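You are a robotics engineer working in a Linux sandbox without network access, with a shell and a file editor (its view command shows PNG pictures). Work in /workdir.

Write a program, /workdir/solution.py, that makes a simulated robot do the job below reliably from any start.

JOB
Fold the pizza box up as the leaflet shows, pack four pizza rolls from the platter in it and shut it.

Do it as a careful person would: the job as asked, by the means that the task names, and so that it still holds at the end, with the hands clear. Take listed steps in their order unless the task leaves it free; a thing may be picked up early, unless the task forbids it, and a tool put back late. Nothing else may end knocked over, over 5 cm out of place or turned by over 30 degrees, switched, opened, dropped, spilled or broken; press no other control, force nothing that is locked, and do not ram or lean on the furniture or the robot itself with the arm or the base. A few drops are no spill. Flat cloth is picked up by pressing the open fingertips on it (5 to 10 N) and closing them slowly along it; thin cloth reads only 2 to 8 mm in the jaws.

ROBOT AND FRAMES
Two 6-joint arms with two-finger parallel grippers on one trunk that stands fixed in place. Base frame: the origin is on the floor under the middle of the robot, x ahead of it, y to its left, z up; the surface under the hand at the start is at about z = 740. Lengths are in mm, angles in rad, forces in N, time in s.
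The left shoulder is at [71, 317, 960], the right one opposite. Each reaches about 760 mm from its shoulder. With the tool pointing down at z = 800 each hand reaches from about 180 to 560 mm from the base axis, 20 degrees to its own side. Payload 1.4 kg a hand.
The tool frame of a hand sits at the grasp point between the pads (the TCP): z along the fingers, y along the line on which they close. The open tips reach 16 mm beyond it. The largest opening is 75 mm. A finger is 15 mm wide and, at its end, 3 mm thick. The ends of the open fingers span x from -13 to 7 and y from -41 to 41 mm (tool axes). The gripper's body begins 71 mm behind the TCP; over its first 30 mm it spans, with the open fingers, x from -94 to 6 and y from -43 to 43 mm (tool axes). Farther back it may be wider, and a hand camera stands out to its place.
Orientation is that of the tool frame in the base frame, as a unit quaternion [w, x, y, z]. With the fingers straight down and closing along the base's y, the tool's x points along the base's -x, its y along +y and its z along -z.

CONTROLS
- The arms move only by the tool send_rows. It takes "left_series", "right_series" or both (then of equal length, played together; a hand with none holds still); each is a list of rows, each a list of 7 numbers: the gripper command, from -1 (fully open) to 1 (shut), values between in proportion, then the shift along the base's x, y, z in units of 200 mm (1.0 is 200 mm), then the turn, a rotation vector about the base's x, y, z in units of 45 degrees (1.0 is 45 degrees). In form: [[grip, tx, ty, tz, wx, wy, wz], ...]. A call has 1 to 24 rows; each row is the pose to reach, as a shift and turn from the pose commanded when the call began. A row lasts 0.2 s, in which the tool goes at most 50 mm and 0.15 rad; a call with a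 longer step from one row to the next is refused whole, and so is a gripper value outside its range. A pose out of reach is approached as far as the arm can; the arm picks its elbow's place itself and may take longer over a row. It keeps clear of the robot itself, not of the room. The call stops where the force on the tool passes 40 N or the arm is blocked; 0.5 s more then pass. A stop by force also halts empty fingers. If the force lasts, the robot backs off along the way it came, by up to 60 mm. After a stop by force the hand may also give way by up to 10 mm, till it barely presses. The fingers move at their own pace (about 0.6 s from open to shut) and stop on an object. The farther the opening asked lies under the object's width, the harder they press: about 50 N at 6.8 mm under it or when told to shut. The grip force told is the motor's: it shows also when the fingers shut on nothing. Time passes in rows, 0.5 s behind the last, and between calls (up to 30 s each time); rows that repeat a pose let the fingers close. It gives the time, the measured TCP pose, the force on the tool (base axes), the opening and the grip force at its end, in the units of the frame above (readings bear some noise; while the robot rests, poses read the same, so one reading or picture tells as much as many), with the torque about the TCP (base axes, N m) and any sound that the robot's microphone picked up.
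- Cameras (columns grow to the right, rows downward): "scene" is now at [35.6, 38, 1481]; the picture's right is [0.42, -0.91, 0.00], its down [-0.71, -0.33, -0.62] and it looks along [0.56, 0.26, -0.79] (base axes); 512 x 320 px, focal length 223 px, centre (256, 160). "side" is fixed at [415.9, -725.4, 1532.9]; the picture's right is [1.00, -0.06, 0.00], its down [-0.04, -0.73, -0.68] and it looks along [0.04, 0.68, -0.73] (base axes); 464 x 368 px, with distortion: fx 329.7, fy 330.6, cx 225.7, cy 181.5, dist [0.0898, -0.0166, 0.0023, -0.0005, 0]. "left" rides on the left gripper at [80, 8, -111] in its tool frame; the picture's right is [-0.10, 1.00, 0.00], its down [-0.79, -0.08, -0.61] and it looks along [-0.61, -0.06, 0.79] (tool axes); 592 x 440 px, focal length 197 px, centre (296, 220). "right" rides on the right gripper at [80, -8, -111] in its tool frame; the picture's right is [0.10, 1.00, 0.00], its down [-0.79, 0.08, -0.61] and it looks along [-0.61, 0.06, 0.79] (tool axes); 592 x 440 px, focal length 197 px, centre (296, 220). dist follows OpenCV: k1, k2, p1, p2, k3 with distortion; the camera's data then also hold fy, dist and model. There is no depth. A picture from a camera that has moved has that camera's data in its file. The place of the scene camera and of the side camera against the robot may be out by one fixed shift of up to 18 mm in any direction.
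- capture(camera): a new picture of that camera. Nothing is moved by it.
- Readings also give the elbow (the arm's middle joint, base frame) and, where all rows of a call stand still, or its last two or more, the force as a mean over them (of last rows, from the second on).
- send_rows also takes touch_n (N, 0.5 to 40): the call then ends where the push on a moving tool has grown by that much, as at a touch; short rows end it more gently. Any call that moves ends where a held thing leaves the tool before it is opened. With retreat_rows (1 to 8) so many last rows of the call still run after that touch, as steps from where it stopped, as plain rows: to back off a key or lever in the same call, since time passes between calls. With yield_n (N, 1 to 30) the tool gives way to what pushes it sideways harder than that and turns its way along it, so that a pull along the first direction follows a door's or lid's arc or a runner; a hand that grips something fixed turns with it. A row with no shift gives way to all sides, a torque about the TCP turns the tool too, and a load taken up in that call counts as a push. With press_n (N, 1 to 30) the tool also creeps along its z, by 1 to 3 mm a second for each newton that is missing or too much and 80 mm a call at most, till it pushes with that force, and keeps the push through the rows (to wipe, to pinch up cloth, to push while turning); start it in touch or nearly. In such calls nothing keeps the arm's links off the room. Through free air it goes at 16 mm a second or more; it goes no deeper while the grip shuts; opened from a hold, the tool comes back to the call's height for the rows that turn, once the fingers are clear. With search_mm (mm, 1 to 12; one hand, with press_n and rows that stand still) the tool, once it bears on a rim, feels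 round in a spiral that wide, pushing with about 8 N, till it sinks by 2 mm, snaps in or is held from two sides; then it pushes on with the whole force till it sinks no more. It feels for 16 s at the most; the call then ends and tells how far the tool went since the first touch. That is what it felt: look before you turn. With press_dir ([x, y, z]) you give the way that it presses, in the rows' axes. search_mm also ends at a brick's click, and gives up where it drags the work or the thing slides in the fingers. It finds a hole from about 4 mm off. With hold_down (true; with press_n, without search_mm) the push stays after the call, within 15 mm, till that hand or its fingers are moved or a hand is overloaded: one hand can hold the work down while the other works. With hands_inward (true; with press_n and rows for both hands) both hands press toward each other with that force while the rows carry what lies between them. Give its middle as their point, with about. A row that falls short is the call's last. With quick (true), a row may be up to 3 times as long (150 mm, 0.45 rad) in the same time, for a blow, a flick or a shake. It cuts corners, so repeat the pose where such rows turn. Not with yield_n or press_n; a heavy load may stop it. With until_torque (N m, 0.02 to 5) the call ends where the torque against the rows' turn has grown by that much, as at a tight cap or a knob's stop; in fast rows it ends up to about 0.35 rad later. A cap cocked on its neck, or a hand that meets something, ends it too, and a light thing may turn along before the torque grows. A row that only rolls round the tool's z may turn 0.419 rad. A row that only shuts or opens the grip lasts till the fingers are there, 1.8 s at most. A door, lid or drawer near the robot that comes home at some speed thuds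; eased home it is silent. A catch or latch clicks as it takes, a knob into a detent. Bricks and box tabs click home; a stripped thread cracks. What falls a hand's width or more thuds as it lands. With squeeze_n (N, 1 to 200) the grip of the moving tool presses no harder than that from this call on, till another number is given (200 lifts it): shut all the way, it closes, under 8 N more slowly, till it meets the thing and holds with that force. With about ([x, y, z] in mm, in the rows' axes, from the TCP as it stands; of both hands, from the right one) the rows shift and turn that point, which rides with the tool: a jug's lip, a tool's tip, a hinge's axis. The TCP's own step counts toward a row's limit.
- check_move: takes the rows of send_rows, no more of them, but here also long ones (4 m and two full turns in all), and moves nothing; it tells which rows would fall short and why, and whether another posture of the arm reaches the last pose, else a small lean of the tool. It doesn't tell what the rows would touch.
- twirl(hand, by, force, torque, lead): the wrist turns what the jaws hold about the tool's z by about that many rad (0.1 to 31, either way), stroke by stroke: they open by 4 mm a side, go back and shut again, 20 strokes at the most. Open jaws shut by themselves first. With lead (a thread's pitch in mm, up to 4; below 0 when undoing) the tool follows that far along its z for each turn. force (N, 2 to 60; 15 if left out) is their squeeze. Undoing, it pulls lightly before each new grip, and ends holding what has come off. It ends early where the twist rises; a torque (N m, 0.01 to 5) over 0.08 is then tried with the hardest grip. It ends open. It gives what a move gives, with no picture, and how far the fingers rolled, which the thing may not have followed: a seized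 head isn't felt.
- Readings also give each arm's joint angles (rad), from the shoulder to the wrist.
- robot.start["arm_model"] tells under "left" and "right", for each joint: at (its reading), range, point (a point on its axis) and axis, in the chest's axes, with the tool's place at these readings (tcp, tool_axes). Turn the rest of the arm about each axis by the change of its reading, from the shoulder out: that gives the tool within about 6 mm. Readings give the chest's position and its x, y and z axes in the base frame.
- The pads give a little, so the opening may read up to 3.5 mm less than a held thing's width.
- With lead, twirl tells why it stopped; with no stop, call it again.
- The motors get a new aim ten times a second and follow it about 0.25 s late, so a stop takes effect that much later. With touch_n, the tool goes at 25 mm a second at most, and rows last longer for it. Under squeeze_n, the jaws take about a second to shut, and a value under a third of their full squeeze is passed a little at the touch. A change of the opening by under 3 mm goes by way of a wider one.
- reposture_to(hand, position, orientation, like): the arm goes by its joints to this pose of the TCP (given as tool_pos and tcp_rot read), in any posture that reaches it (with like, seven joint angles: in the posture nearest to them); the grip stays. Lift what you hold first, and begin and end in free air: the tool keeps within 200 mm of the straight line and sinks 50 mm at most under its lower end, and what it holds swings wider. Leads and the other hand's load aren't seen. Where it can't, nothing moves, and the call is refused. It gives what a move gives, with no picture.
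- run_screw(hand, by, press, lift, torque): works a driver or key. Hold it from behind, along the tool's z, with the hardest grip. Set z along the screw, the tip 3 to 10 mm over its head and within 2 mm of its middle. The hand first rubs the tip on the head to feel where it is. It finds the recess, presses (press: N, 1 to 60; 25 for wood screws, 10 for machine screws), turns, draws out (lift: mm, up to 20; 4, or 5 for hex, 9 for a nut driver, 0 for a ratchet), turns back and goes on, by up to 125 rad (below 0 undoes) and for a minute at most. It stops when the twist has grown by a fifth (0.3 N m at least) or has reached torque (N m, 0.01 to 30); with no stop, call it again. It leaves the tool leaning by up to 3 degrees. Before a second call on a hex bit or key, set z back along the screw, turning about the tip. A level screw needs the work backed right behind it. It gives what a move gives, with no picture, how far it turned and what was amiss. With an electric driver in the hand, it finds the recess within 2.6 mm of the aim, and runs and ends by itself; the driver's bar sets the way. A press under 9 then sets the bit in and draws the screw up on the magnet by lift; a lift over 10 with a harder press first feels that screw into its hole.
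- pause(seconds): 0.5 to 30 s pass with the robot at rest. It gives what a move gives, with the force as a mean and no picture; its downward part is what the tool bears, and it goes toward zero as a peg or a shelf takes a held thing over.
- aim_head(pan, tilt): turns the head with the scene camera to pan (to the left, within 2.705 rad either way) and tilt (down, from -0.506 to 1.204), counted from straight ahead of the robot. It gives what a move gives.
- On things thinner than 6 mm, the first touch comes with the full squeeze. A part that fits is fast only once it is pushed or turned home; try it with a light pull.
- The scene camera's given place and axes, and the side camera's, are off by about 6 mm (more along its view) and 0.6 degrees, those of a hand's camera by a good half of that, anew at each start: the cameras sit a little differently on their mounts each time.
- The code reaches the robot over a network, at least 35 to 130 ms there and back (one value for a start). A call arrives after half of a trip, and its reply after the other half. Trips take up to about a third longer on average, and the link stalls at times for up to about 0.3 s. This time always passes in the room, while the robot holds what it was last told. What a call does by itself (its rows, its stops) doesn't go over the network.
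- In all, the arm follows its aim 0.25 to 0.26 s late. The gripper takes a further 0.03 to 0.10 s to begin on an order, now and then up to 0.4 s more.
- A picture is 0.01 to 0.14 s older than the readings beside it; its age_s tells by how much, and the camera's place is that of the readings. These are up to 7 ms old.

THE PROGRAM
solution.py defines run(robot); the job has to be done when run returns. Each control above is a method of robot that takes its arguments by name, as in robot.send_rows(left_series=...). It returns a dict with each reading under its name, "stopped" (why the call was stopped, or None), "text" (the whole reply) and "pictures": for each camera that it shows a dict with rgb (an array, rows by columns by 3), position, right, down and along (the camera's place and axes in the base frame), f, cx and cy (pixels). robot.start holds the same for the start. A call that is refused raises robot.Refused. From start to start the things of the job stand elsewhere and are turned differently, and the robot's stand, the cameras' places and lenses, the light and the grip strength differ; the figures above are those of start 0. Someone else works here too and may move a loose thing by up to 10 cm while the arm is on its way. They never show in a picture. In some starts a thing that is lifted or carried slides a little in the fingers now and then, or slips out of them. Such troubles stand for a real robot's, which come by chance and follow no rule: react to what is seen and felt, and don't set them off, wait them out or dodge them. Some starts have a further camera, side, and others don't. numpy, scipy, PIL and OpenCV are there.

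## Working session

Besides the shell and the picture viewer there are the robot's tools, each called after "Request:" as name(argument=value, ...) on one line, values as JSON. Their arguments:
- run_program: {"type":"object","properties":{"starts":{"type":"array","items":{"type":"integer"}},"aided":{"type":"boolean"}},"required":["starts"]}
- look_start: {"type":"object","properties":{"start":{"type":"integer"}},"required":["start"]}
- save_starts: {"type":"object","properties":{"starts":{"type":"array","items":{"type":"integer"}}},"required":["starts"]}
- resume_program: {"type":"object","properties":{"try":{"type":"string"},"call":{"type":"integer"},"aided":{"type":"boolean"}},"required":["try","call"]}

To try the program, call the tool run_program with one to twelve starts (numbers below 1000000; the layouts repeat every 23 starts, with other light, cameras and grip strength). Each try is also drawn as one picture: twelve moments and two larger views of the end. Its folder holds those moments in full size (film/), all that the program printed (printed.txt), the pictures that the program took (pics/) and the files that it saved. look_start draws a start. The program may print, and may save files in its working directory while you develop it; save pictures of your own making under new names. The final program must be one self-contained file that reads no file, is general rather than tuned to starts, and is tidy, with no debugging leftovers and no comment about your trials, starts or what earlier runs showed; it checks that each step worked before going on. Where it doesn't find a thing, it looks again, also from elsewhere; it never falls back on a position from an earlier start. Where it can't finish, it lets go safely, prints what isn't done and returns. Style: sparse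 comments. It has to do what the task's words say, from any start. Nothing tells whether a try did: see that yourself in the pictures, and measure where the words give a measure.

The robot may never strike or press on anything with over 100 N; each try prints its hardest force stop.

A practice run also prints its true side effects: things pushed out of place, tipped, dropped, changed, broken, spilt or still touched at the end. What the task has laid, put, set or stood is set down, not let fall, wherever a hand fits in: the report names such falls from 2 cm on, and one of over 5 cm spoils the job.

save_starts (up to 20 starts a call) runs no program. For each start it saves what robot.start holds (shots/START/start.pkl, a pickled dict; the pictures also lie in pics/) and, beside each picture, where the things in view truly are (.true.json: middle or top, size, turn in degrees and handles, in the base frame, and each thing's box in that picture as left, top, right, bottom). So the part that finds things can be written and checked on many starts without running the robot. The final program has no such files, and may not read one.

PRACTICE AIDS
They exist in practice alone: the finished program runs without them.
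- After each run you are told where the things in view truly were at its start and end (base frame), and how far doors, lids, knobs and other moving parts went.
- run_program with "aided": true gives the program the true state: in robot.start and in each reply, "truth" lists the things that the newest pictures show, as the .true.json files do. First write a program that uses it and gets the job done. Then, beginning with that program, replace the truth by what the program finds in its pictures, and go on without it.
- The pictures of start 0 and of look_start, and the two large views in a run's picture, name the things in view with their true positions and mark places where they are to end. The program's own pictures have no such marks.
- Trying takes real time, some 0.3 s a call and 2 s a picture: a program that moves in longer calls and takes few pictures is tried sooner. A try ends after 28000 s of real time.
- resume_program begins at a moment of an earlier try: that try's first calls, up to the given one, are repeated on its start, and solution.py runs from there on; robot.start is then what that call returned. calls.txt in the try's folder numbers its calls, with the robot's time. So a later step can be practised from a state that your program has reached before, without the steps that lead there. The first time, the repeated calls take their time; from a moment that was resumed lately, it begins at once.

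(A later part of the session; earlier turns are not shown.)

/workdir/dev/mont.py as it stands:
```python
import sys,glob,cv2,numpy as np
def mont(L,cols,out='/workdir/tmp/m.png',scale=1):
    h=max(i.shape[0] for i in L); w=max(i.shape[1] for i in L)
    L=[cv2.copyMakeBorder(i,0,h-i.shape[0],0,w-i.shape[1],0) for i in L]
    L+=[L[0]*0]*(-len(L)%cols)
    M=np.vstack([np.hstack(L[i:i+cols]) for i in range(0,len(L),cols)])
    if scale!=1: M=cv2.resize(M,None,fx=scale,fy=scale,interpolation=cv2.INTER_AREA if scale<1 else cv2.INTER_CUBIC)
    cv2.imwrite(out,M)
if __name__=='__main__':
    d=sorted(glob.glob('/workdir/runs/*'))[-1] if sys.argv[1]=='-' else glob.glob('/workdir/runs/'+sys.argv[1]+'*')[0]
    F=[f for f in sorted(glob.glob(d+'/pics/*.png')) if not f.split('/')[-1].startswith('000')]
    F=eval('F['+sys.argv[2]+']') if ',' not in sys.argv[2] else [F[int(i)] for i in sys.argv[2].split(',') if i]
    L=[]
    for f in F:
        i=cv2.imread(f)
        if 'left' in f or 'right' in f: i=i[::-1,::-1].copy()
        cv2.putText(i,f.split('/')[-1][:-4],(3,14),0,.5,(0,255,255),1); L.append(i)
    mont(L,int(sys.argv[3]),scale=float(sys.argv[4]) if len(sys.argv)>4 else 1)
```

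```bash
cd /workdir; cat dev/job.py dev/exp.py dev/bot.py
```

```text
from core import *
def side(flip): return -1 if flip else 1
def pol(r,a): return r*np.array([np.cos(rad(a)),np.sin(rad(a))])
SPAN={'S':(0,-45,45),'W':(-10,20,-40),'L':(0,-35,35)}
class Job(Core):
    def cheat_start(s):
        b=s.th['pizza box']; s.e.x[:3]=[*b['centre'][:2],rad(b['yaw']-90)]
        s.survey(R_)
    def now(s,n): return [t['now'] for k,t in s.th.items() if SH.get(k)==n][0]
    def survey(s,h):
        spots=[(-20,0,50,0),(-130,20,90,20),(-230,30,90,20),(-30,30,70,20)] if h==R_ else[(60,0,50,0),(110,30,90,25)]
        for k,(X,Y,z,lean) in enumerate(spots):
            make=lambda az,fl:[presser(X,Y,az,lean,fl,z)]
            _,o=s.choose([h],itertools.product(range(60*k,360,180) if h==R_ else range(0,360,30),(0,1)),make,75); s.travel(h,make(*o)[0],75); s.look(h)
    def pinch(s,n,N=21,top=118,phi=86,sq=13):
        w=WIDTH[n[-1]]; a0=s.e.ang(n); d=min(68-w,22)
        Hf=lambda:crease(s.ang,n); pose=lambda x,fl,phi,g:finger(Hf(),x,-d,1.5,phi,g,fl,0,-1); g=w*np.cos(rad(a0))+d; g0=min(g+6,75)
        h,o=s.choose([R_],itertools.product(SPAN[n[-1]],(0,1)),lambda *o:[up(pose(*o,88,g0),45),pose(*o,88,g0),pose(*o,top,50)],70,(),lambda o:abs(o[0])/200)
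        y=-side(o[1]); F=lambda k:Hf()[:3,:3]@[0,-3*k,-N*k]; a0=s.now(n)
        def st():
            M=inv(Hf())@s.at(h); return f"{np.degrees(np.arctan2(-M[2,2],-M[1,2])):.1f} {ap(M,[.5,y*s.jaws(h)/2,16])[1:]} g{s.jaws(h)}/{s.last[h+'_finger_force']:.0f} F{(np.array(s.last[h+'_force'])@(s.B@Hf())[:3,:3]).round()[1:]}"
        s.travel(h,up(pose(*o,phi,g0),45),g0); s.look(h); s.exact(h,up(pose(*o,phi,g0),10),g0); held=False; log=[]
        if s.move(h,[(up(pose(*o,phi,g0),4),g0)]+[(pose(*o,phi,g0),g0,F(k),y*g0/2) for k in(0,.15,.4,.7,1)]):
            log.append(st())
            if s.move(h,[(pose(*o,phi,g),g-25,F(1),y*g/2)]*3,squeeze_n=sq):
                log.append(st())
                if s.move(h,[(pose(*o,u,g-(u-87)**2/200),g-25,F(1),y*g/2) for u in np.linspace(phi,top,6)[1:]],turn=.149,step=49): s.wait(h,2)
                held=s.last[h+'_finger_force']>4; log.append(f'g{s.jaws(h)} a{s.now(n)}')
        s.to(h,s.at(h),g0,None,squeeze_n=200); s.to(h,up(pose(*o,90,g0),45),g0); s.e.shake(3,1)
        print(f'pinch {n} {o} N{N} sq{sq} phi{phi} a{a0}',' | '.join(log),'=>',s.now(n))
        a=s.e.ang(n); s.look(h,[{n:(b,3)} for b in(a+1,a+9,a+17)]); return held
    def crimp(s,n,leans=(55,65,75,84),hold=15):
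        w=WIDTH[n[-1]]; Hf=lambda:crease(s.ang,n)
        def depth(a0,phi): return min((w*np.sin(rad(a0))-.5)/np.sin(rad(phi)),w*.45)
        def pose(x,fl,a,phi,l,g): return finger(Hf(),x,*(pol(w,a)-pol(l,phi)+pol(1.5,phi-90)),phi,g,fl)
        def make(x,fl,phi,turn):
            a0=s.e.ang(n); phi=max(phi,a0); l=depth(a0,phi); return [up(pose(x,fl,a0,phi,l,20),45)]+[pose(x,fl,a,max(a,phi),l,20) for a in(a0,90,turn)]
        h,o=s.choose([R_],itertools.product(SPAN[n[-1]],(0,1),leans,(120,127,134,141,147)),make,20,NAMES,lambda o:abs(o[0])/200+(max(o[2],s.e.ang(n))-45)/150-o[3]/60)
        s.travel(h,make(*o)[0],30); s.look(h); a0=s.e.ang(n); phi=max(o[2],a0); turn=o[3]; l=depth(a0,phi); P=lambda a,ph,g:pose(*o[:2],a,ph,l,g)
        g=min(l*np.tan(rad(phi-a0))+3,w*.8); out=T(None,Hf()[:3,:3]@[0,*pol(3,phi-90)]); print('crimp',n,o,'l',round(l),'g',round(g)); y=side(o[1]); s.show=[n]
        s.exact(h,out@P(a0,phi,g+7),g+7)
        s.move(h,[(P(a0,phi,g),0)]*2); s.say('shut',h,Hf(),y)
        s.move(h,[(P(t,max(t,phi),3),0) for t in np.linspace(a0,turn,12)[1:]]); s.wait(h,hold); s.say('held',h,Hf(),y)
        rest=max(turn*.57,phi-10); X=P(rest,max(rest,phi),3)
        s.move(h,[(P(t,max(t,phi),3),0) for t in np.linspace(turn,rest,6)[1:]]); s.to(h,X,25); s.to(h,up(X,45))
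        s.e.shake(8,3); s.look(h,[{n:(a,6)} for a in(a0+5,turn*.57-15,turn*.57)])
    def squeeze(s,n,peak,top=122,N=22):
        w=WIDTH[n[-1]]; Hf=lambda:crease(s.ang,n); edge=w*np.cos(rad(s.e.ang(n)))+1.5; d=min(68-edge,40); g=d+edge; t=top-90
        pose=lambda x,fl,phi,g:finger(Hf(),x,-d,1.5,phi,g,fl,0,-1); end=(1.5+d*np.sin(rad(peak))+1.5*np.cos(rad(peak)))/np.sin(rad(peak-t))
        h,o=s.choose([R_],itertools.product(SPAN[n[-1]],(0,1)),lambda *o:[up(pose(*o,95,75),60),pose(*o,95,75),pose(*o,top,50)],70,NAMES,lambda o:abs(o[0])/200)
        y=-side(o[1]); F=Hf()[:3,:3]@[0,-2,-N]; F2=Hf()[:3,:3]@[0,-6,-N]; s.show=[n]; print('squeeze',n,o,'d',round(d),'end',round(end,1))
        s.travel(h,up(pose(*o,95,75),60),75); s.look(h); s.exact(h,up(pose(*o,95,75),10),75,2); s.move(h,[(pose(*o,95,75),75,F*k,y*37) for k in(0,.3,.65,1)])
        s.move(h,[(pose(*o,u,k),k,F,y*k/2) for u,k in zip(np.linspace(95,top,6),np.linspace(70,g-5,6))]); s.say('rolled',h,Hf(),y)
        ks=np.linspace(g-9,end-1.5,int((g-end-8)/4)); s.move(h,[(pose(*o,top,k),k,F2,y*k/2) for k in ks]); s.say('shut',h,Hf(),y); s.wait(h,15); s.say('held',h,Hf(),y)
        s.move(h,[(pose(*o,top,k),k,F,y*k/2) for k in np.linspace(end+5,g-5,5)]+[(pose(*o,100,70),70)]); s.to(h,up(pose(*o,95,70),60))
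        s.e.shake(4,2); s.look(h,[{n:(a,6)} for a in(65,80,95)])
    def shift(s,goal,n='nS',x=-45):
        w=WIDTH['S']; pose=lambda fl,p,lean:finger(crease(s.ang,n),x,*pol(w-24,s.e.ang(n)),s.e.ang(n)+lean,0,fl,p,0)
        def way():
            D=inv(s.B)@goal; return [blend(np.eye(4),D,t) for t in np.linspace(0,1,int(max(np.linalg.norm(D[:3,3])/15,abs(logr(D[:3,:3])[2])/.06))+2)]
        W=way(); make=lambda *o:[up(pose(*o),45)]+[X@pose(*o) for X in(W[0],W[len(W)//2],W[-1])]
        h,o=s.choose([R_],itertools.product((0,1),(0,-20,20),(0,10)),make,30,NAMES,lambda o:abs(o[1])/100+o[2]/50)
        s.travel(h,up(pose(*o),45),30); s.look(h); M=pose(*o); s.exact(h,M,30,1.5); s.move(h,[(M,0)]*2); A=s.at(h)
        s.move(h,[(X@M,0) for X in way()[1:]]); s.show=[n]; s.say('shifted',h); C=s.at(h)@inv(A); N=s.B@C
        s.to(h,C@M,30); s.to(h,up(C@M,45)); s.e.x[:3]=[*N[:2,3],np.arctan2(N[1,0],N[0,0])]; s.e.shake(6,4); s.look(h,[{n:(s.e.ang(n),4)}])
    def fold(s,n,goal):
        for phi in(86,85.2,86.8,86,84.5,87.5,86,85.2):
            if s.pinch(n,phi=phi) or n[-1]=='S' and s.e.ang(n)>16: break
        if s.e.ang(n)<16: s.e.guess(n,17,3)
        s.crimp(n)
        for peak in(155,163):
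            if s.e.ang(n)<goal: s.squeeze(n,peak)
    def ear(s,n):
        m=1 if n[0]=='n' else -1; e=1 if n[1]=='F' else -1
        def pose(fl,a):
            c=ap(frames(s.ang)[n[0]+'S'],[e*93.3,m*123,0]); R=rz(90-90*e-m*e*a)
            return T(R@rz(180*fl)@DOWN,c+R@[36,0,16])
        make=lambda fl,top:[up(pose(fl,s.e.ang(n)),40)]+[pose(fl,a) for a in np.linspace(s.e.ang(n),top,7)]
        h,(fl,top)=s.choose([R_],itertools.product((0,1),(166,155,140,125,110)),make,20,NAMES,lambda o:-o[1]/50)
        s.travel(h,make(fl,top)[0],30); s.look(h); a0=s.e.ang(n); s.exact(h,pose(fl,a0),26,1.5); s.move(h,[(pose(fl,a0),0)]*2); s.show=[n,n[0]+'S']
        s.move(h,[(pose(fl,a),0) for a in np.linspace(a0,top,int((top-a0)/8)+2)[1:]],turn=.149); s.wait(h,8); s.say(f'{n} {fl} {top}',h); rest=top*.52
        s.move(h,[(pose(fl,a),0) for a in np.linspace(top,rest,int((top-rest)/8)+2)[1:]],turn=.149); s.to(h,pose(fl,rest),26); s.to(h,up(pose(fl,rest),40))
        s.e.shake(5,3); s.look(h,[{n:(a,7),n[0]+'S':(s.e.ang(n[0]+'S'),2)} for a in(a0+3,rest-14,rest)]); print('ear',n,s.e.ang(n).round(),s.now(n))
from job import *
def run(robot):
    s=begin(Job,robot); s.cheat_start()
    s.fold('nS',82); mark(s,'nS'); s.shift(T(rz(90),[385,-195,740])); s.fold('fS',80); mark(s,'fS')
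    for n in('nFE','fFE','fBE','nBE'):
        for k in range(3):
            s.ear(n)
            if s.e.ang(n)>76: break
    mark(s,'ears')
    for n in('fW','nW','FL'): s.fold(n,80); mark(s,n)
import pickle, numpy as np, cv2
from kin import *
H=('left','right')
class Log:
    def __init__(s,robot):
        s.r=robot; s.start=robot.start; s.Refused=robot.Refused; s.f=open('log.pkl','wb'); s.n=0
        s.put('start',{},robot.start)
    def put(s,name,kw,r):
        pickle.dump((name,kw,r),s.f); s.f.flush()
    def __getattr__(s,name):
        def f(**kw):
            r=getattr(s.r,name)(**kw); s.put(name,kw,r); s.n+=1; return r
        return f
def load(path):
    L=[]
    with open(path+'/log.pkl','rb') as f:
        while True:
            try: L.append(pickle.load(f))
            except EOFError: return L
def blend(A,B,t):
    return T(rotv(t*logr(B[:3,:3]@A[:3,:3].T))@A[:3,:3],A[:3,3]+t*(B[:3,3]-A[:3,3]))
class Bot:
    def __init__(s,robot):
        s.r=robot; s.last=robot.start
        s.cmd={h:pose_of(s.last,h) for h in H}; s.gap={h:s.last[h+'_finger_gap'] for h in H}
    def read(s,h): return pose_of(s.last,h)
    def rows(s,h,way,step,turn):
        A,g=s.cmd[h],s.gap[h]; out=[]
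        for B,gb in way:
            gb=g if gb is None else gb
            n=int(max(np.linalg.norm(B[:3,3]-A[:3,3])/step,np.linalg.norm(logr(B[:3,:3]@A[:3,:3].T))/turn))+1
            out+=[(blend(A,B,k/n),gb) for k in range(1,n+1)]
            A,g=B,gb
        return out
    def play(s,ways,step=40,turn=.13,**kw):
        R={h:s.rows(h,w,step,turn) for h,w in ways.items()}
        n=max(map(len,R.values()))
        for h in R:
            R[h]+=R[h][-1:]*(n-len(R[h]))
            m=min(ik(h,M)[1] for M,_ in R[h])
            if m<0: raise RuntimeError(f'REACH {h} {m:.3f}')
        size=-(-n//-(-n//23))
        for i in range(0,n,size):
            a={}
            for h in R:
                A=s.cmd[h]
                a[h+'_series']=[[float(np.clip(1-g/37.5,-1,1)),*map(float,(M[:3,3]-A[:3,3])/200),*map(float,logr(M[:3,:3]@A[:3,:3].T)/(np.pi/4))] for M,g in R[h][i:i+size]]
            r=s.last=s.r.send_rows(**a,**kw)
            for h in R: s.cmd[h],s.gap[h]=R[h][i:i+size][-1]
            extra=[l for l in r['text'].split('\n') if not l.startswith(('t:','left_','right_','chest','head','left joints','right joints','stops so'))]
            if extra: print('   >',r['t'],extra)
            if r['stopped'] or 'out of reach' in r['text']:
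                for h in R: s.cmd[h]=s.read(h)
                return False
        return True
    def go(s,h,M,gap=None,**kw): return s.play({h:[(M,gap)]},**kw)
    def snap(s,c):
        r=s.r.capture(camera=c); s.truth=r.get('truth'); return r['pictures'][c]
```

```bash
cd /workdir; cat dev/est.py
```

```text
from kin import *
import cv2
from scipy.ndimage import map_coordinates
H=('left','right')
def camT(p):
    U,_,V=np.linalg.svd(np.c_[p['right'],p['down'],p['along']]); return T(U@V,p['position'])
def proj(p,Pc): return Pc[...,:2]/np.maximum(Pc[...,2:],1)*p['f']+[p['cx']-.5,p['cy']-.5]
def both(half): return half+[(x,-y) for x,y in half[::-1]]
# name: parent, point on the crease, way from the crease into the panel, outline
PANELS={'base':(None,(0,0),(1,0),both([(96.6,91.6),(-96.6,91.6)])),
 'FW':('base',(96.6,0),(1,0),both([(144.7,92.5),(96.6,92.5)])),
 'WT':('FW',(144.7,0),(1,0),both([(151.3,88.5),(144.7,88.5)])),
 'IW':('WT',(151.3,0),(1,0),both([(196.5,33),(199.5,35),(199.5,66.5),(196.5,68.5),(196.5,86.5),(151.3,88.5)])),
 'BW':('base',(-96.6,0),(-1,0),both([(-96.6,91.6),(-144.7,91.6)])),
 'LID':('BW',(-144.7,0),(-1,0),both([(-144.7,87),(-328,87)])),
 'FL':('LID',(-328,0),(-1,0),both([(-328,81.5),(-367.3,71)]))}
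for k,m in(('n',1),('f',-1)):
    for name,parent,pt,way,poly in(
        ('S','base',(0,91.6),(0,1),[(93.2,91.6),(93.2,140),(-93.4,140),(-93.4,91.6)]),
        ('FE',k+'S',(93.2,116),(1,0),[(93.2,94.9),(152.5,94.9),(152.5,127.3),(133.5,137.9),(93.2,137.9)]),
        ('BE',k+'S',(-93.4,116),(-1,0),[(-93.4,138),(-130,138),(-149,127.5),(-149,94.7),(-93.4,94.7)]),
        ('W','LID',(-236,87),(0,1),[(-150,87),(-153,96),(-159,104),(-169,112.5),(-180,119.5),(-196,126.8),(-305,126.8),(-321.5,87)])):
        PANELS[k+name]=(parent,(pt[0],m*pt[1]),(way[0],m*way[1]),[(x,m*y) for x,y in poly][::m])
NAMES=list(PANELS); HINGES=NAMES[1:]
UP=np.array([0,0,1.])
def frames(ang):
    """flat blank coordinates -> box frame, for each panel; the card's middle plane is z = 0"""
    F={'base':T(None,[0,0,1.5])}
    for n,a in zip(HINGES,ang):
        par,pt,way,_=PANELS[n]; F[n]=F[par]@about([*pt,0],np.cross([*way,0],UP)*a)
    return F
def build():
    P=[];N=[];I=[];K=[];hull=[]
    for i,n in enumerate(NAMES):
        par,pt,way,poly=PANELS[n]; rings=[poly]
        if n=='base': rings+=[[(87.5,m*32),(87.5,m*68.5),(91.4,m*68.5),(91.4,m*32)][::m] for m in(1,-1)]
        lines=[PANELS[c][1:3] for c in HINGES if PANELS[c][0]==n]
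        for ring in rings:
            for a,b in zip(ring,ring[1:]+ring[:1]):
                a,b=np.array(a,float),np.array(b,float); l=np.linalg.norm(b-a); d=(b-a)/l
                on=lambda pt,way:abs((a-pt)@way)+abs((b-pt)@way)<.1
                if any(on(*ln) for ln in lines): continue
                cnt=int(l/4)
                for t in(np.arange(cnt)+.5)/max(cnt,1):
                    P.append([*(a+(b-a)*t),0]); N.append([d[1],-d[0],0]); I.append(i); K.append(par is not None and on(pt,way))
        v=cv2.convexHull(np.float32(poly))[:,0].astype(float); e=np.roll(v,-1,0)-v; nn=np.c_[e[:,1],-e[:,0]]/np.linalg.norm(e,axis=1)[:,None]
        nn*=np.sign(((v-v.mean(0))*nn).sum(1))[:,None]; hull.append((nn,(nn*v).sum(1)))
    return np.array(P),np.array(N),np.array(I),np.array(K),hull
EP,EN,EI,ECREASE,HULL=build()
def under(n,root): return n is not None and(n==root or under(PANELS[n][0],root))
MOVES=np.array([[under(n,h) for h in HINGES] for n in NAMES])
def cast(Fw,eye,P):
    """for rays from eye through P: distance past P of the hit on each panel (inf: none)"""
    out=np.full((len(P),len(NAMES)),np.inf); D=np.linalg.norm(P-eye,axis=1)
    for i,(A,(nn,c)) in enumerate(zip(Fw,HULL)):
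        e=(eye-A[:3,3])@A[:3,:3]; d=(P-eye)@A[:3,:3]; t=-e[2]/(d[:,2]+1e-9)
        hit=(t>0)&((e[:2]+t[:,None]*d[:,:2])@nn.T<c).all(1); out[hit,i]=((t-1)*D)[hit]
    return out
def edges(B,ang,eye):
    F=frames(ang); Fw=np.array([B@F[n] for n in NAMES]); A=Fw[EI]
    P=np.einsum('nij,nj->ni',A[:,:3,:3],EP)+A[:,:3,3]; N=np.einsum('nij,nj->ni',A[:,:3,:3],EN); Z=A[:,:3,2]
    view=eye-P; view/=np.linalg.norm(view,axis=1)[:,None]
    face=(Z*view).sum(1); Zc=Z*np.sign(face)[:,None]*1.5
    P1=P+Zc; P2=np.where(((N*view).sum(1)>0)[:,None],P-Zc,P1); D=np.cross(Z,N)
    out=np.cross(D,view); out/=np.linalg.norm(out,axis=1)[:,None]+1e-9; out*=np.sign((out*N).sum(1))[:,None]
    hit=cast(Fw,eye,P1); hit[np.arange(len(P)),EI]=np.inf
    seen=(hit.min(1)>-3)&~ECREASE
    back=cast(Fw,eye,P2+out*1.5); back[np.arange(len(P)),EI]=np.inf
    free=np.isinf(back.min(1))|((back.min(1)<5)&(abs(face)>.2))
    return P1,P2,D,out,seen,free,Fw
def axes(h,q):
    A,F=fk(h,q,True); s=SIGN[h]
    return A,np.array([f[:3,3] for f in F]),np.array([f[:3,:3]@a for f,a in zip(F,([0,0,s],[0,1,0],[0,1,0],[0,1,0],[-s,0,0],[0,0,-s]))])
class Pic:
    def __init__(s,p):
        s.p=p; im=p['rgb'].astype(np.float32); s.g=cv2.GaussianBlur(im[...,0],(0,0),.7)
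        s.lev=np.percentile(s.g,85)
        s.dark=cv2.dilate(cv2.morphologyEx((im.max(2)<.42*s.lev).astype(np.uint8),cv2.MORPH_OPEN,np.ones((6,6))),np.ones((7,7)))
    def search(s,x,n,rg,free):
        R=np.ceil(rg.max())+1; t=np.arange(-R,R+.1,.5); X=x[:,None]+t[None,:,None]*n[:,None]
        G=map_coordinates(s.g,[X[...,1],X[...,0]],order=1,cval=np.nan); K=map_coordinates(s.dark,[X[...,1],X[...,0]],order=0,cval=1)
        d=np.nan_to_num((G[:,:-2]-G[:,2:])/(G[:,:-2]+G[:,2:]+20)*2)*(K[:,1:-1]==0); t=t[1:-1]
        d=np.where(free[:,None],d,abs(d))
        k=np.clip((np.sqrt(np.maximum(d,0))*np.exp(-.5*(t/rg[:,None])**2)*(abs(t)<=rg[:,None])).argmax(1),1,len(t)-2); i=np.arange(len(k)); a,b,c=d[i,k-1],d[i,k],d[i,k+1]
        ok=(b>np.where(free,.06,.035))&(b>=a*.9)&(b>=c*.9)&(a>0)&(c>0)&(K[:,len(t)//2+1]==0)
        return t[k]+np.clip(.25*(a-c)/np.minimum(a-2*b+c,-1e-6),-.5,.5),ok,K[:,len(t)//2+1]==0
def gravity(h,q):
    _,pt,ax=axes(h,q); _,F=fk(h,q,True); out=np.zeros(6)
    for i,c,m in((1,[0,0,132],1.3),(2,[122,0,55],1.),(3,[0,0,-50],.45),(4,[0,0,-10],.4),(5,[-10,0,-75],.75)):
        out[:i+1]+=(np.cross(ap(F[i],c)-pt[:i+1],[0,0,-9.81e-3*m])*ax[:i+1]).sum(1)
    return (out-[0,10.5,5,0,0,0])[1:5]
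# state: box x, y, yaw, table height; hinges; then for each arm its errors
BOX,ANG=slice(0,4),slice(4,18); NX=66
def part(a,b): return {h:slice(18+24*i+a,18+24*i+b) for i,h in enumerate(H)}
OFF,PLAY,CAM,SHIFT,TILT,SAG=part(0,6),part(6,12),part(12,15),part(15,18),part(18,20),part(20,24)
SPLAY=rad([.2,.15,.2,.45,.45,.35])
class Est:
    def __init__(s,start):
        s.x=np.zeros(NX); sd=np.zeros(NX); s.x[3]=740; sd[BOX]=[10,10,.03,1.5]; sd[ANG]=1e-3
        for h in H:
            sd[OFF[h]]=rad([.8,.8,.8,3,2,3.5]); sd[PLAY[h]]=SPLAY; sd[CAM[h]]=rad(.4); sd[SHIFT[h]]=15; sd[TILT[h]]=rad(.5); sd[SAG[h]]=rad([.04,.05,.25,.3])
            s.x[SAG[h]]=rad([.04,.06,.85,.85]); s.x[TILT[h]]=rad([0,-.6])
        s.P=np.diag(sd**2); s.TC={}; s.q={h:None for h in H}
    def box(s,x=None):
        x=s.x if x is None else x
        return T(rotv([0,0,x[2]]),[x[0],x[1],x[3]])
    def ang(s,n): return np.degrees(s.x[4+HINGES.index(n)])
    def guess(s,n,deg,sd):
        i=4+HINGES.index(n); s.x[i]=rad(deg); s.P[i]=0; s.P[:,i]=0; s.P[i,i]=rad(sd)**2
    def shake(s,mm,deg): s.P[[0,1,2],[0,1,2]]+=[mm**2,mm**2,rad(deg)**2]
    def dq(s,h,q,x):
        return x[OFF[h]]+x[PLAY[h]]+np.r_[0,x[SAG[h]]*gravity(h,q),0]
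    def mount(s,h,x): return T(None,x[SHIFT[h]])@about([400,0,760],[*x[TILT[h]],0])
    def true(s,h,q): return s.mount(h,s.x)@fk(h,q+s.dq(h,q,s.x))
    def aim(s,h,M):
        q=ik(h,inv(s.mount(h,s.x))@M)[0]; return fk(h,q-s.dq(h,q,s.x))
    def moved(s,h,q):
        if s.q[h] is not None:
            rho=np.ones(NX); rho[PLAY[h]]=np.exp(-abs(q-s.q[h])/.15-abs(q-s.q[h]).max()/1.)
            s.x*=rho; s.P*=np.outer(rho,rho); i=np.arange(NX)[PLAY[h]]; s.P[i,i]+=SPLAY**2*(1-rho[i]**2)
        s.q[h]=q
    def camera(s,h,q,x):
        A,pt,ax=axes(h,q+s.dq(h,q,x)); M=s.mount(h,x); A=M@A
        return about(A[:3,3],A[:3,:3]@x[CAM[h]])@A@s.TC[h],A,ap(M,pt),ax@M[:3,:3].T
    def lines(s,h,q,p,x):
        C,A,pt,ax=s.camera(h,q,x); B=s.box(x); Ci=inv(C)
        P1,P2,D,out,seen,free,Fw=edges(B,x[ANG],C[:3,3]); Pc=ap(Ci,P1); u=proj(p,Pc)
        seen&=(Pc[:,2]>25)&(u>2).all(1)&(u<np.array(p['rgb'].shape[1::-1])-3).all(1)
        t=proj(p,ap(Ci,P1+D*.5))-u; ln=np.linalg.norm(t,axis=1)+1e-9; n=np.c_[t[:,1],-t[:,0]]/ln[:,None]
        n*=np.sign(((proj(p,ap(Ci,P1+out*.5))-u)*n).sum(1))[:,None]
        w2=np.maximum(((proj(p,ap(Ci,P2))-u)*n).sum(1),0)
        z=np.maximum(Pc[:,2],1); g=(np.c_[n,-(n*Pc[:,:2]).sum(1)/z]*p['f']/z[:,None])@C[:3,:3].T
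        mom=np.cross(P1,g); spin=lambda pt,ax:mom@ax.T-g@np.cross(ax,pt).T
        Jm=np.zeros((len(u),NX)); Jm[:,[0,1,3]]=g; Jm[:,2:3]=spin(B[None,:3,3],UP[None])
        hp=np.array([ap(f,[*PANELS[k][1],0]) for f,k in zip(Fw[1:],HINGES)]); ha=np.array([f[:3,:3]@np.cross([*PANELS[k][2],0],UP) for f,k in zip(Fw[1:],HINGES)])
        Jm[:,ANG]=spin(hp,ha)*MOVES[EI]
        Jm[:,OFF[h]]=Jm[:,PLAY[h]]=-spin(pt,ax); Jm[:,CAM[h]]=-spin(A[:3,3],A[:3,:3].T)
        Jm[:,SHIFT[h]]=-g; Jm[:,TILT[h]]=-spin([400,0,760],np.eye(3)[:2]); Jm[:,SAG[h]]=Jm[:,OFF[h]][:,1:5]*gravity(h,q)
        k=np.where(seen)[0]
        return k,u[k],n[k],w2[k],free[k],Jm[k],np.minimum(ln[k]*8/4,1)
    def update(s,h,q,p,draw=None,mask=None):
        s.moved(h,q); pic=Pic(p); x=s.x.copy(); Pi=np.linalg.inv(s.P); Pn=s.P
        if mask is not None: pic.dark|=mask
        for it,loose in enumerate((1000,400,150,60,25,10,4,2,1,1)):
            k,u,n,w2,free,Jm,dens=s.lines(h,q,p,x)
            if len(k)<10: return 0,0,9
            rg=np.clip(3*np.sqrt(((Jm@Pn)*Jm).sum(1))+1.5+w2/2,2,45)
            off,ok,clear=pic.search(u+n*w2[:,None]/2,n,rg,free); off+=w2/2
            dx=np.zeros(NX)
            for _ in range(4):
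                r=off-Jm@dx; r=np.where(abs(r-w2)<abs(r),r-w2,r); sig=np.maximum(rg/4,.6)
                w=ok*dens/(1+(r/sig)**2)/(2.*loose)/(1+.3*w2)
                Hs=Pi+Jm.T@(Jm*w[:,None]); dx+=np.linalg.solve(Hs,Jm.T@(w*r)-Pi@(x+dx-s.x))
            x+=dx; Pn=np.linalg.inv(Hs)
        good=ok&(abs(r)<1.2); d=x-s.x; chi=d@Pi@d
        s.share={NAMES[i]:(int(good[EI[k]==i].sum()),int(clear[EI[k]==i].sum())) for i in set(EI[k])}
        s.x,s.P=x,(Pn+Pn.T)/2
        if draw:
            im=cv2.resize(p['rgb'][...,::-1],None,fx=2,fy=2,interpolation=cv2.INTER_CUBIC)
            for a,g,c in zip(u,good,clear): cv2.circle(im,tuple(int(v) for v in np.round(a*2+.5)),1,(0,200,0) if g else(0,0,255) if c else(255,100,0),-1)
            cv2.imwrite(draw,im[::-1,::-1])
        return int(good.sum()),round(float(good.sum()/max(clear.sum(),1)),2),round(float(chi),1)
def balls(h,M):
    A,F=fk(h,ik(h,M)[0],True); out=[]
    for f,a,b,r,n in((F[1],[0,0,0],[0,0,264],45,6),(F[2],[0,0,0],[50,0,60],45,2),(F[2],[50,0,60],[245,0,60],40,6),(F[3],[0,0,0],[60,0,-25],42,2),(F[3],[70,0,-74],[0,0,-74],38,3),(A,[-44,0,-166],[-44,0,-105],38,3),(A,[-70,0,-80],[-20,0,-80],50,2),(A,[-30,0,-45],[-30,0,-45],45,1),(A,[0,0,0],[0,0,0],20,1),(A,[20,0,-130],[85,0,-118],22,3)):
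        out+=[[*c,r] for c in ap(f,np.linspace(a,b,n))]
    return np.array(out)
def apart(Ml,Mr):
    a,b=balls('left',Ml),balls('right',Mr)
    return (np.linalg.norm(a[:,None,:3]-b[None,:,:3],axis=2)-a[:,None,3]-b[None,:,3]).min()
TIP=np.array([[5.6,38.5,15.6],[5.6,-38.5,15.6]])
def tip_px(p,TC,P):
    """end of the dark finger nearest to the tool point P, or None"""
    x=proj(p,ap(inv(TC),[P,np.add(P,[-5,0,-20])])); d=unit(x[0]-x[1]); e=np.array([-d[1],d[0]])
    a=np.arange(-22,16,.25); b=np.arange(-16,16,.25); X=x[0]+a[:,None,None]*d+b[None,:,None]*e
    G=map_coordinates(p['rgb'].max(2).astype(np.float32),[X[...,1],X[...,0]],order=1)
    lo,hi=np.percentile(G,3),np.median(G[-30:])
    n,lab=cv2.connectedComponents((G<lo+.5*(hi-lo)).astype(np.uint8))
    if n<2 or hi-lo<50: return None
    m=lab==np.bincount(lab[0],minlength=n)[1:].argmax()+1; i=np.where(m.any(1))[0].max()
    if i>len(a)-8 or i<25 or m[i-10].sum()>26 or m[i-24].sum()>42 or m[i-8].sum()<8: return None
    return x[0]+a[i]*d+b[np.where(m[i-5:i+1])[1]].mean()*e
def hand_eye(p,TC):
    for k in range(2):
        t=[tip_px(p,TC,q) for q in TIP]
        if t[0] is None or t[1] is None: return None
        f=lambda x:(proj(p,ap(inv(T(None,x)@TC),TIP))-t).ravel()
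        x=np.zeros(3)
        for _ in range(3): x-=np.linalg.lstsq(np.array([f(x+e*.1)-f(x) for e in np.eye(3)]).T*10,f(x),rcond=None)[0]
        TC=T(None,x)@TC
    return TC if abs(f(np.zeros(3))).max()<.8 else None
```

```bash
cd /workdir; ls tmp | head -80; ls runs/039_start58 | head -30; cat dev/o dev/v.py; cat runs/039_start58/out.txt | tail -90
```

```text
a.py
b.py
blk.py
c.py
cal.pkl
cal2.pkl
e.py
f.py
fe.py
g.py
hand.py
k.py
l0.png
lay.py
m.png
o0.png
o1.png
o10.png
o11.png
o12.png
o13.png
o14.png
o15.png
o16.png
o17.png
o18.png
o19.png
o2.png
o20.png
o21.png
o22.png
o23.png
o24.png
o25.png
o26.png
o27.png
o28.png
o29.png
o3.png
o30.png
o31.png
o4.png
o5.png
o6.png
o7.png
o8.png
o9.png
off.py
off2.py
pl.py
plate.py
r18_0.png
r18_1.png
r18_2.png
r18_4.png
r19_0.png
r19_1.png
r19_2.png
r19_4.png
r20_0.png
r20_1.png
r20_2.png
r20_4.png
r21_0.png
r21_1.png
r21_2.png
r21_4.png
r22_0.png
r22_1.png
r22_2.png
r22_4.png
r23_0.png
r23_1.png
r23_2.png
r23_4.png
r24_0.png
r24_1.png
r24_2.png
r24_4.png
r25_0.png
calls.txt
ck_FL.pkl
ck_ears.pkl
ck_fS.pkl
ck_fW.pkl
ck_nS.pkl
ck_nW.pkl
film
film.png
log.pkl
o01.png
o02.png
o03.png
o04.png
o05.png
o06.png
o07.png
o08.png
o09.png
o10.png
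o11.png
o12.png
o13.png
o14.png
o15.png
o16.png
o17.png
o18.png
o19.png
o20.png
#!/bin/bash
d=$(ls -d /workdir/runs/* | tail -1); [ -n "$1" ] && [ "$1" != - ] && d=$(ls -d /workdir/runs/$1* | tail -1)
cut -c1-210 $d/out.txt | tail -n ${2:-200}; tail -5 $d/printed.txt | cut -c1-200
import sys,glob,cv2
sys.path.insert(0,'/workdir/dev')
from mont import mont
d=sorted(glob.glob('/workdir/runs/*'))[-1] if sys.argv[1]=='-' else sorted(glob.glob('/workdir/runs/'+sys.argv[1]+'*'))[0]
L=[]
for k in sys.argv[2].split(','):
    f=glob.glob(f'{d}/film/{int(k[1:]):02d}_*')[0] if k[0]=='f' else glob.glob(f'{d}/pics/{int(k[1:]):03d}_*.png')[0] if k[0]=='p' else f'{d}/o{int(k):02d}.png'
    i=cv2.imread(f)
    if k[0]=='p' and 'scene' not in f and 'side' not in f: i=i[::-1,::-1].copy()
    if k[0] not in 'fp': i=cv2.resize(i,None,fx=.5,fy=.5,interpolation=cv2.INTER_AREA)
    cv2.putText(i,k,(3,14),0,.5,(0,255,255),1); L.append(i)
mont(L,int(sys.argv[3]) if len(sys.argv)>3 else 2,scale=float(sys.argv[4]) if len(sys.argv)>4 else 1)
  look 22 r [197, 211, 207, 181, 195, 199, 173, 186, 182] (245, 0.79, 5.6) hand [ 1.8  1.1 -0.3] box [-2.3 -1.3 -1.8] nFE:81/85 nS:85/84 fFE:0/-5 fBE:-0/-5
ear nFE 81.0 84.6
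REACH right -0.04
   > 162.1 ['right hand out of reach, approached as far as the arm can: row 23 (row 23: joint 6 at its end (1 is at the shoulder); short by 11.0 mm and 0.052 rad)']
RESYNC [  3.    2.2 -12.2]
REACH right -0.04
   > 162.9 ['right hand out of reach, approached as far as the arm can: row 1 (row 1: joint 6 at its end (1 is at the shoulder); short by 7.0 mm and 0.035 rad)']
  look 23 r [215, 211, 195] (240, 0.83, 1.6) hand [-0.8  0.9  0.2] box [ 0.4 -0.2 -0.2] fFE:0/-5 nFE:81/85 fBE:-0/-5
REACH right -0.04
REACH right -0.05
REACH right -0.05
REACH right -0.05
fFE 1 166 t174.3 r[ 56.5 -84.7  32.2] ph91 g2.2/51 F[ 1. -1.  0.] box[ 420 -228  741],22,0 fFE=144 fS=89
  look 24 r [-57, -68, -61, -64, -64, -58, -64, -52, -65] (47, 0.19, 13.1) hand [-4.1  9.5  2.8] box [ 16.5 -12.2  13.9] fFE:65/65 fS:80/82 nFE:81/85 fBE:-0/-5
ear fFE 65.0 65.3
  look 25 r [-39, -27, 182] (240, 0.78, 12.0) hand [ 3.2 -5.8 -1.6] box [24.5 -8.   7.8] nFE:82/85 fBE:-0/-5
fFE 1 166 t192.1 r[ 59.9 -80.8  32.9] ph92 g2.2/52 F[0. 2. 1.] box[ 464 -234  749],42,4 fFE=146 fS=84
  look 26 r [-64, -53, -49, -49, -45, -46, 158, 156, 136] (202, 0.82, 11.3) hand [-0.6 -2.6 -3.6] box [28.7 -8.1 14.1] fFE:72/75 fS:83/82 nFE:82/85 fBE:-0/-5
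ear fFE 72.0 75.2
  look 27 r [179, 177, 165] (203, 0.81, 1.8) hand [ 3.  -5.3  0.4] box [ 1.6 -5.8 -0.9] fFE:72/75 nFE:82/85 fBE:-0/-5
fFE 1 166 t209.3 r[ 61.1 -78.7  32.3] ph92 g2.2/52 F[ 1. -1.  2.] box[ 469 -229  750],46,5 fFE=156 fS=86
  look 28 r [164, 164, 169] (182, 0.88, 2.9) hand [ 0.3  1.  -0. ] box [3.8 5.9 2.2] fFE:91/89 fS:83/82 nFE:82/85 fBE:-0/-5
ear fFE 91.0 89.2
REACH right -0.08
  look 29 r [106, 103, 96] (134, 0.71, 0.7) hand [-0.2  2.8  1.8] box [0.1 2.7 0.4] fBE:-0/-5
REACH right -0.05
REACH right -0.08
   > 225.6 ['right hand out of reach, approached as far as the arm can: row 5 (row 5: joint 4 at its end (1 is at the shoulder); short by 1.0 mm and 0.07 rad)']
REACH right -0.08
fBE 1 166 t227.7 r[-123.8  -73.5   32.4] ph91 g2.2/52 F[-2. -2.  0.] box[ 473 -170  741],14,0 fBE=9 fS=90
REACH right -0.08
   > 229.3 ['right hand out of reach, approached as far as the arm can: row 5 (row 5: joint 6 at its end (1 is at the shoulder); short by 4.0 mm and 0.07 rad)']
REACH right -0.08
REACH right -0.08
  look 30 r [-35, -39, -39, -34, -37, -38, 90, 82, 79] (117, 0.82, 11.7) hand [ 3.6 -0.2  0.6] box [-19.8  16.5 -15.4] fBE:3/-5 fS:83/82
ear fBE 3.0 -4.7
RESYNC [  8.5 -39.   -2.7]
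RESYNC [ 3.  -2.5 -3.2]
  look 31 r [119, 114, 106] (141, 0.77, 2.5) hand [-2.8  0.9 -1. ] box [ 0.3  5.1 -1.7] fBE:3/-5
fBE 1 166 t245.4 r[-57.2 -87.8  32.3] ph90 g1.9/52 F[-0. -1.  1.] box[ 483 -143  741],-11,0 fBE=134 fS=91
  look 32 r [-58, -93, -73, -73, -76, -65, -76, -71, -69] (16, 0.07, 7.0) hand [-0.9  1.1  1.6] box [-5.7 -3.8 -0.2] fBE:21/58 fS:83/82 nFE:82/84
ear fBE 21.0 58.2
  look 33 r [-67, -45, -85] (13, 0.05, 4.8) hand [2.6 2.8 0.8] box [ 2.1 -1.7 -2.7] fBE:17/58
fBE 1 166 t266.6 r[-57.7 -85.3  33.3] ph91 g0.0/40 F[-2. -2. -0.] box[ 489 -143  741],-10,0 fBE=107 fS=79
  look 34 r [-54, -57, -88, -62, -85, -89, -45, -41, -40] (59, 0.23, 14.4) hand [ 11.2 -15.4   5.6] box [23.9 25.5 -8.7] fBE:79/74 fS:81/79
ear fBE 79.0 73.8
nBE 0 166 t291.9 r[-59.6  80.7  37.2] ph89 g2.2/52 F[ 1. -2.  1.] box[ 474 -139  745],-7,2 nBE=162 nS=88
ear nBE 84.0 83.7
MARK ears 197
  choose 0.07 right (20, 0) 0.08 3
pinch fW (20, 0) N21 sq13 phi86 a0.4 85.9 [-23.4  -0.2] g67.7/0 F[-1. 21.] | 86.7 [-17.7  -1.1] g55.9/11 F[ 5. 19.] | g36.6 a5.1 => 5.1
  choose -0.08 right (20, 0) 0.07 0
REACH right -0.05
pinch fW (20, 0) N21 sq13 phi85.2 a5.1 85.3 [-21.3   1.8] g67.0/0 F[-5. 21.] | 86.8 [-11.6  -0.4] g54.0/6 F[ 6. 20.] | g35.9 a17.3 => 17.3
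pinch fW (20, 0) N21 sq13 phi86.8 a17.3 87.1 [-22.3  -0.3] g65.5/0 F[ 1. 20.] | 87.1 [-19.1  -0.7] g55.9/11 F[ 4. 21.] | g35.9 a46.6 => 28.1
pinch fW (-10, 0) N21 sq13 phi86 a28.1 86.0 [-21.9   1.6] g61.4/0 F[-4. 20.] | 87.0 [-14.1   0. ] g47.7/14 F[ 1. 20.] | g31.8 a62.2 => 32.8
  look 44 r [98, 100, 88] (102, 0.99, 6.4) hand [-0.1 -0.2  0.8] box [-5.2  1.8 -1.5] fW:38/33
  look 45 r [108] (109, 0.98, 1.1) hand [-0.2  0.2  0.1] box [-0.7  0.5 -0. ] fW:37/33
crimp fW (-10, 0, 84, 147) l 18 g 22
shut t362.6 r[-11.6  16.4  24.2] ph84 g2.2/52 F[ 1. -3.  6.] box[ 470 -134  744],-10,1 fW=83
held t370.3 r[ -9.7 -17.7  14.6] ph148 g2.2/52 F[-1.  1.  2.] box[ 464 -133  744],-11,1 fW=148
MARK fW 259
pinch nW (-10, 1) N21 sq13 phi86 a0.5 86.6 [-21.    2.9] g67.0/0 F[ 1. 22.] | 87.4 [-13.5   1.3] g55.9/13 F[ 0. 23.] | g37.4 a17.5 => 17.5
   > 398.5 ['stopped in row 3 (right hand): the force on the tool passed its limit at 40 N (the readings are from after the stop); the commanded pose is now the me']
pinch nW (-10, 1) N21 sq13 phi85.2 a17.5 85.6 [-22.    3.4] g65.1/0 F[-2. 22.] => 17.8
pinch nW (-10, 1) N21 sq13 phi86.8 a17.8 87.3 [-21.4   1.7] g65.5/0 F[-1. 24.] | 87.7 [-17.1   1.1] g58.1/13 F[ 2. 25.] | g36.6 a51.5 => 29.9
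crimp nW (-10, 1, 65, 120) l 18 g 16
shut t420.8 r[-11.3  21.4   3. ] ph63 g0.0/35 F[-2.  3.  8.] box[ 472 -132  762],-9,13 nW=13
held t428.4 r[-9.1 -5.2 11.5] ph120 g0.0/34 F[0. 2. 0.] box[ 475 -131  744],-8,1 nW=22
squeeze nW (-10, 1) d 31 end 15.6
rolled t443.2 r[-12.1 -35.5   0.4] ph121 g61.4/0 F[-2. -2. 19.] box[ 471 -133  744],-10,1 nW=23
shut t446.0 r[-11.1 -36.1  -0.7] ph120 g12.6/0 F[-1.  8. 20.] box[ 471 -133  744],-10,1 nW=23
held t449.6 r[-11.  -36.2  -0.6] ph120 g12.6/0 F[-1.  7. 20.] box[ 471 -133  744],-10,1 nW=23
  look 56 r [65, 51, 84, 82, 41, 84, 83, 43, 79] (102, 0.74, 0.2) hand [-0.1  0.2 -0.1] box [-0.3  0.5 -0.4] nW:94/23 fBE:76/73
MARK nW 319
  look 57 r [151, 161, 137] (190, 0.82, 3.6) hand [-4.5  0.8  2.6] box [-2.3 -1.3 -0.2] nW:94/23 nFE:82/84
pinch FL (0, 1) N21 sq13 phi86 a0.9 88.1 [-21.8   2.8] g67.3/0 F[-1. 22.] | 87.7 [-19.3   2.7] g58.5/9 F[ 2. 22.] | g39.2 a38.0 => 19.2
  look 58 r [107, 128, 141, 106, 123, 134, 102, 116, 126] (160, 0.82, 5.5) hand [ 1.5 -0.9 -0.7] box [1.9 5.8 0.2] FL:20/19 nW:94/23 nFE:82/84
  look 59 r [170, 256, 240] (308, 0.79, 2.2) hand [ 3.4 -2.9  0.7] box [ 1.8 -1.5  0.3] nW:94/23 nFE:82/84
crimp FL (0, 1, 65, 141) l 15 g 17
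shut t481.1 r[ 0.  11.2 24.4] ph61 g2.2/52 F[ 1.  1. 11.] box[ 472 -120  744],-10,1 FL=56
held t489.0 r[ -5.7 -17.9  23.2] ph143 g1.9/52 F[3. 0. 6.] box[ 467 -132  744],-8,1 FL=143
  look 60 r [144, 177, 176, 143, 167, 176, 129, 163, 156] (211, 0.77, 7.7) hand [-0.4 -0.4 -0.7] box [-1.1 -4.6  0.4] FL:77/81 nW:94/23 nFE:82/84
squeeze FL (0, 1) d 40 end 20.3
  look 61 r [129, 130, 117] (161, 0.76, 1.8) hand [ 0.9  1.9 -1.9] box [ 2.8  1.3 -0.1] FL:78/81 nW:94/23 nFE:82/84
rolled t502.3 r[ -1.  -43.2   1.1] ph121 g44.4/0 F[-2.  2. 22.] box[ 470 -132  744],-9,1 FL=107
shut t503.9 r[ -1.1 -44.2   0.1] ph120 g17.8/0 F[ 2.  6. 23.] box[ 470 -132  744],-9,1 FL=158
held t507.5 r[ -1.1 -44.1   0.1] ph120 g17.8/0 F[ 2.  6. 25.] box[ 470 -132  744],-9,1 FL=158
  look 62 r [110, 116, 127, 106, 118, 126, 63, 120, 123] (151, 0.76, 0.9) hand [-0.1 -0.5 -0.1] box [ 0.5 -0.9 -0.3] FL:93/92 nW:94/23
MARK FL 356
```

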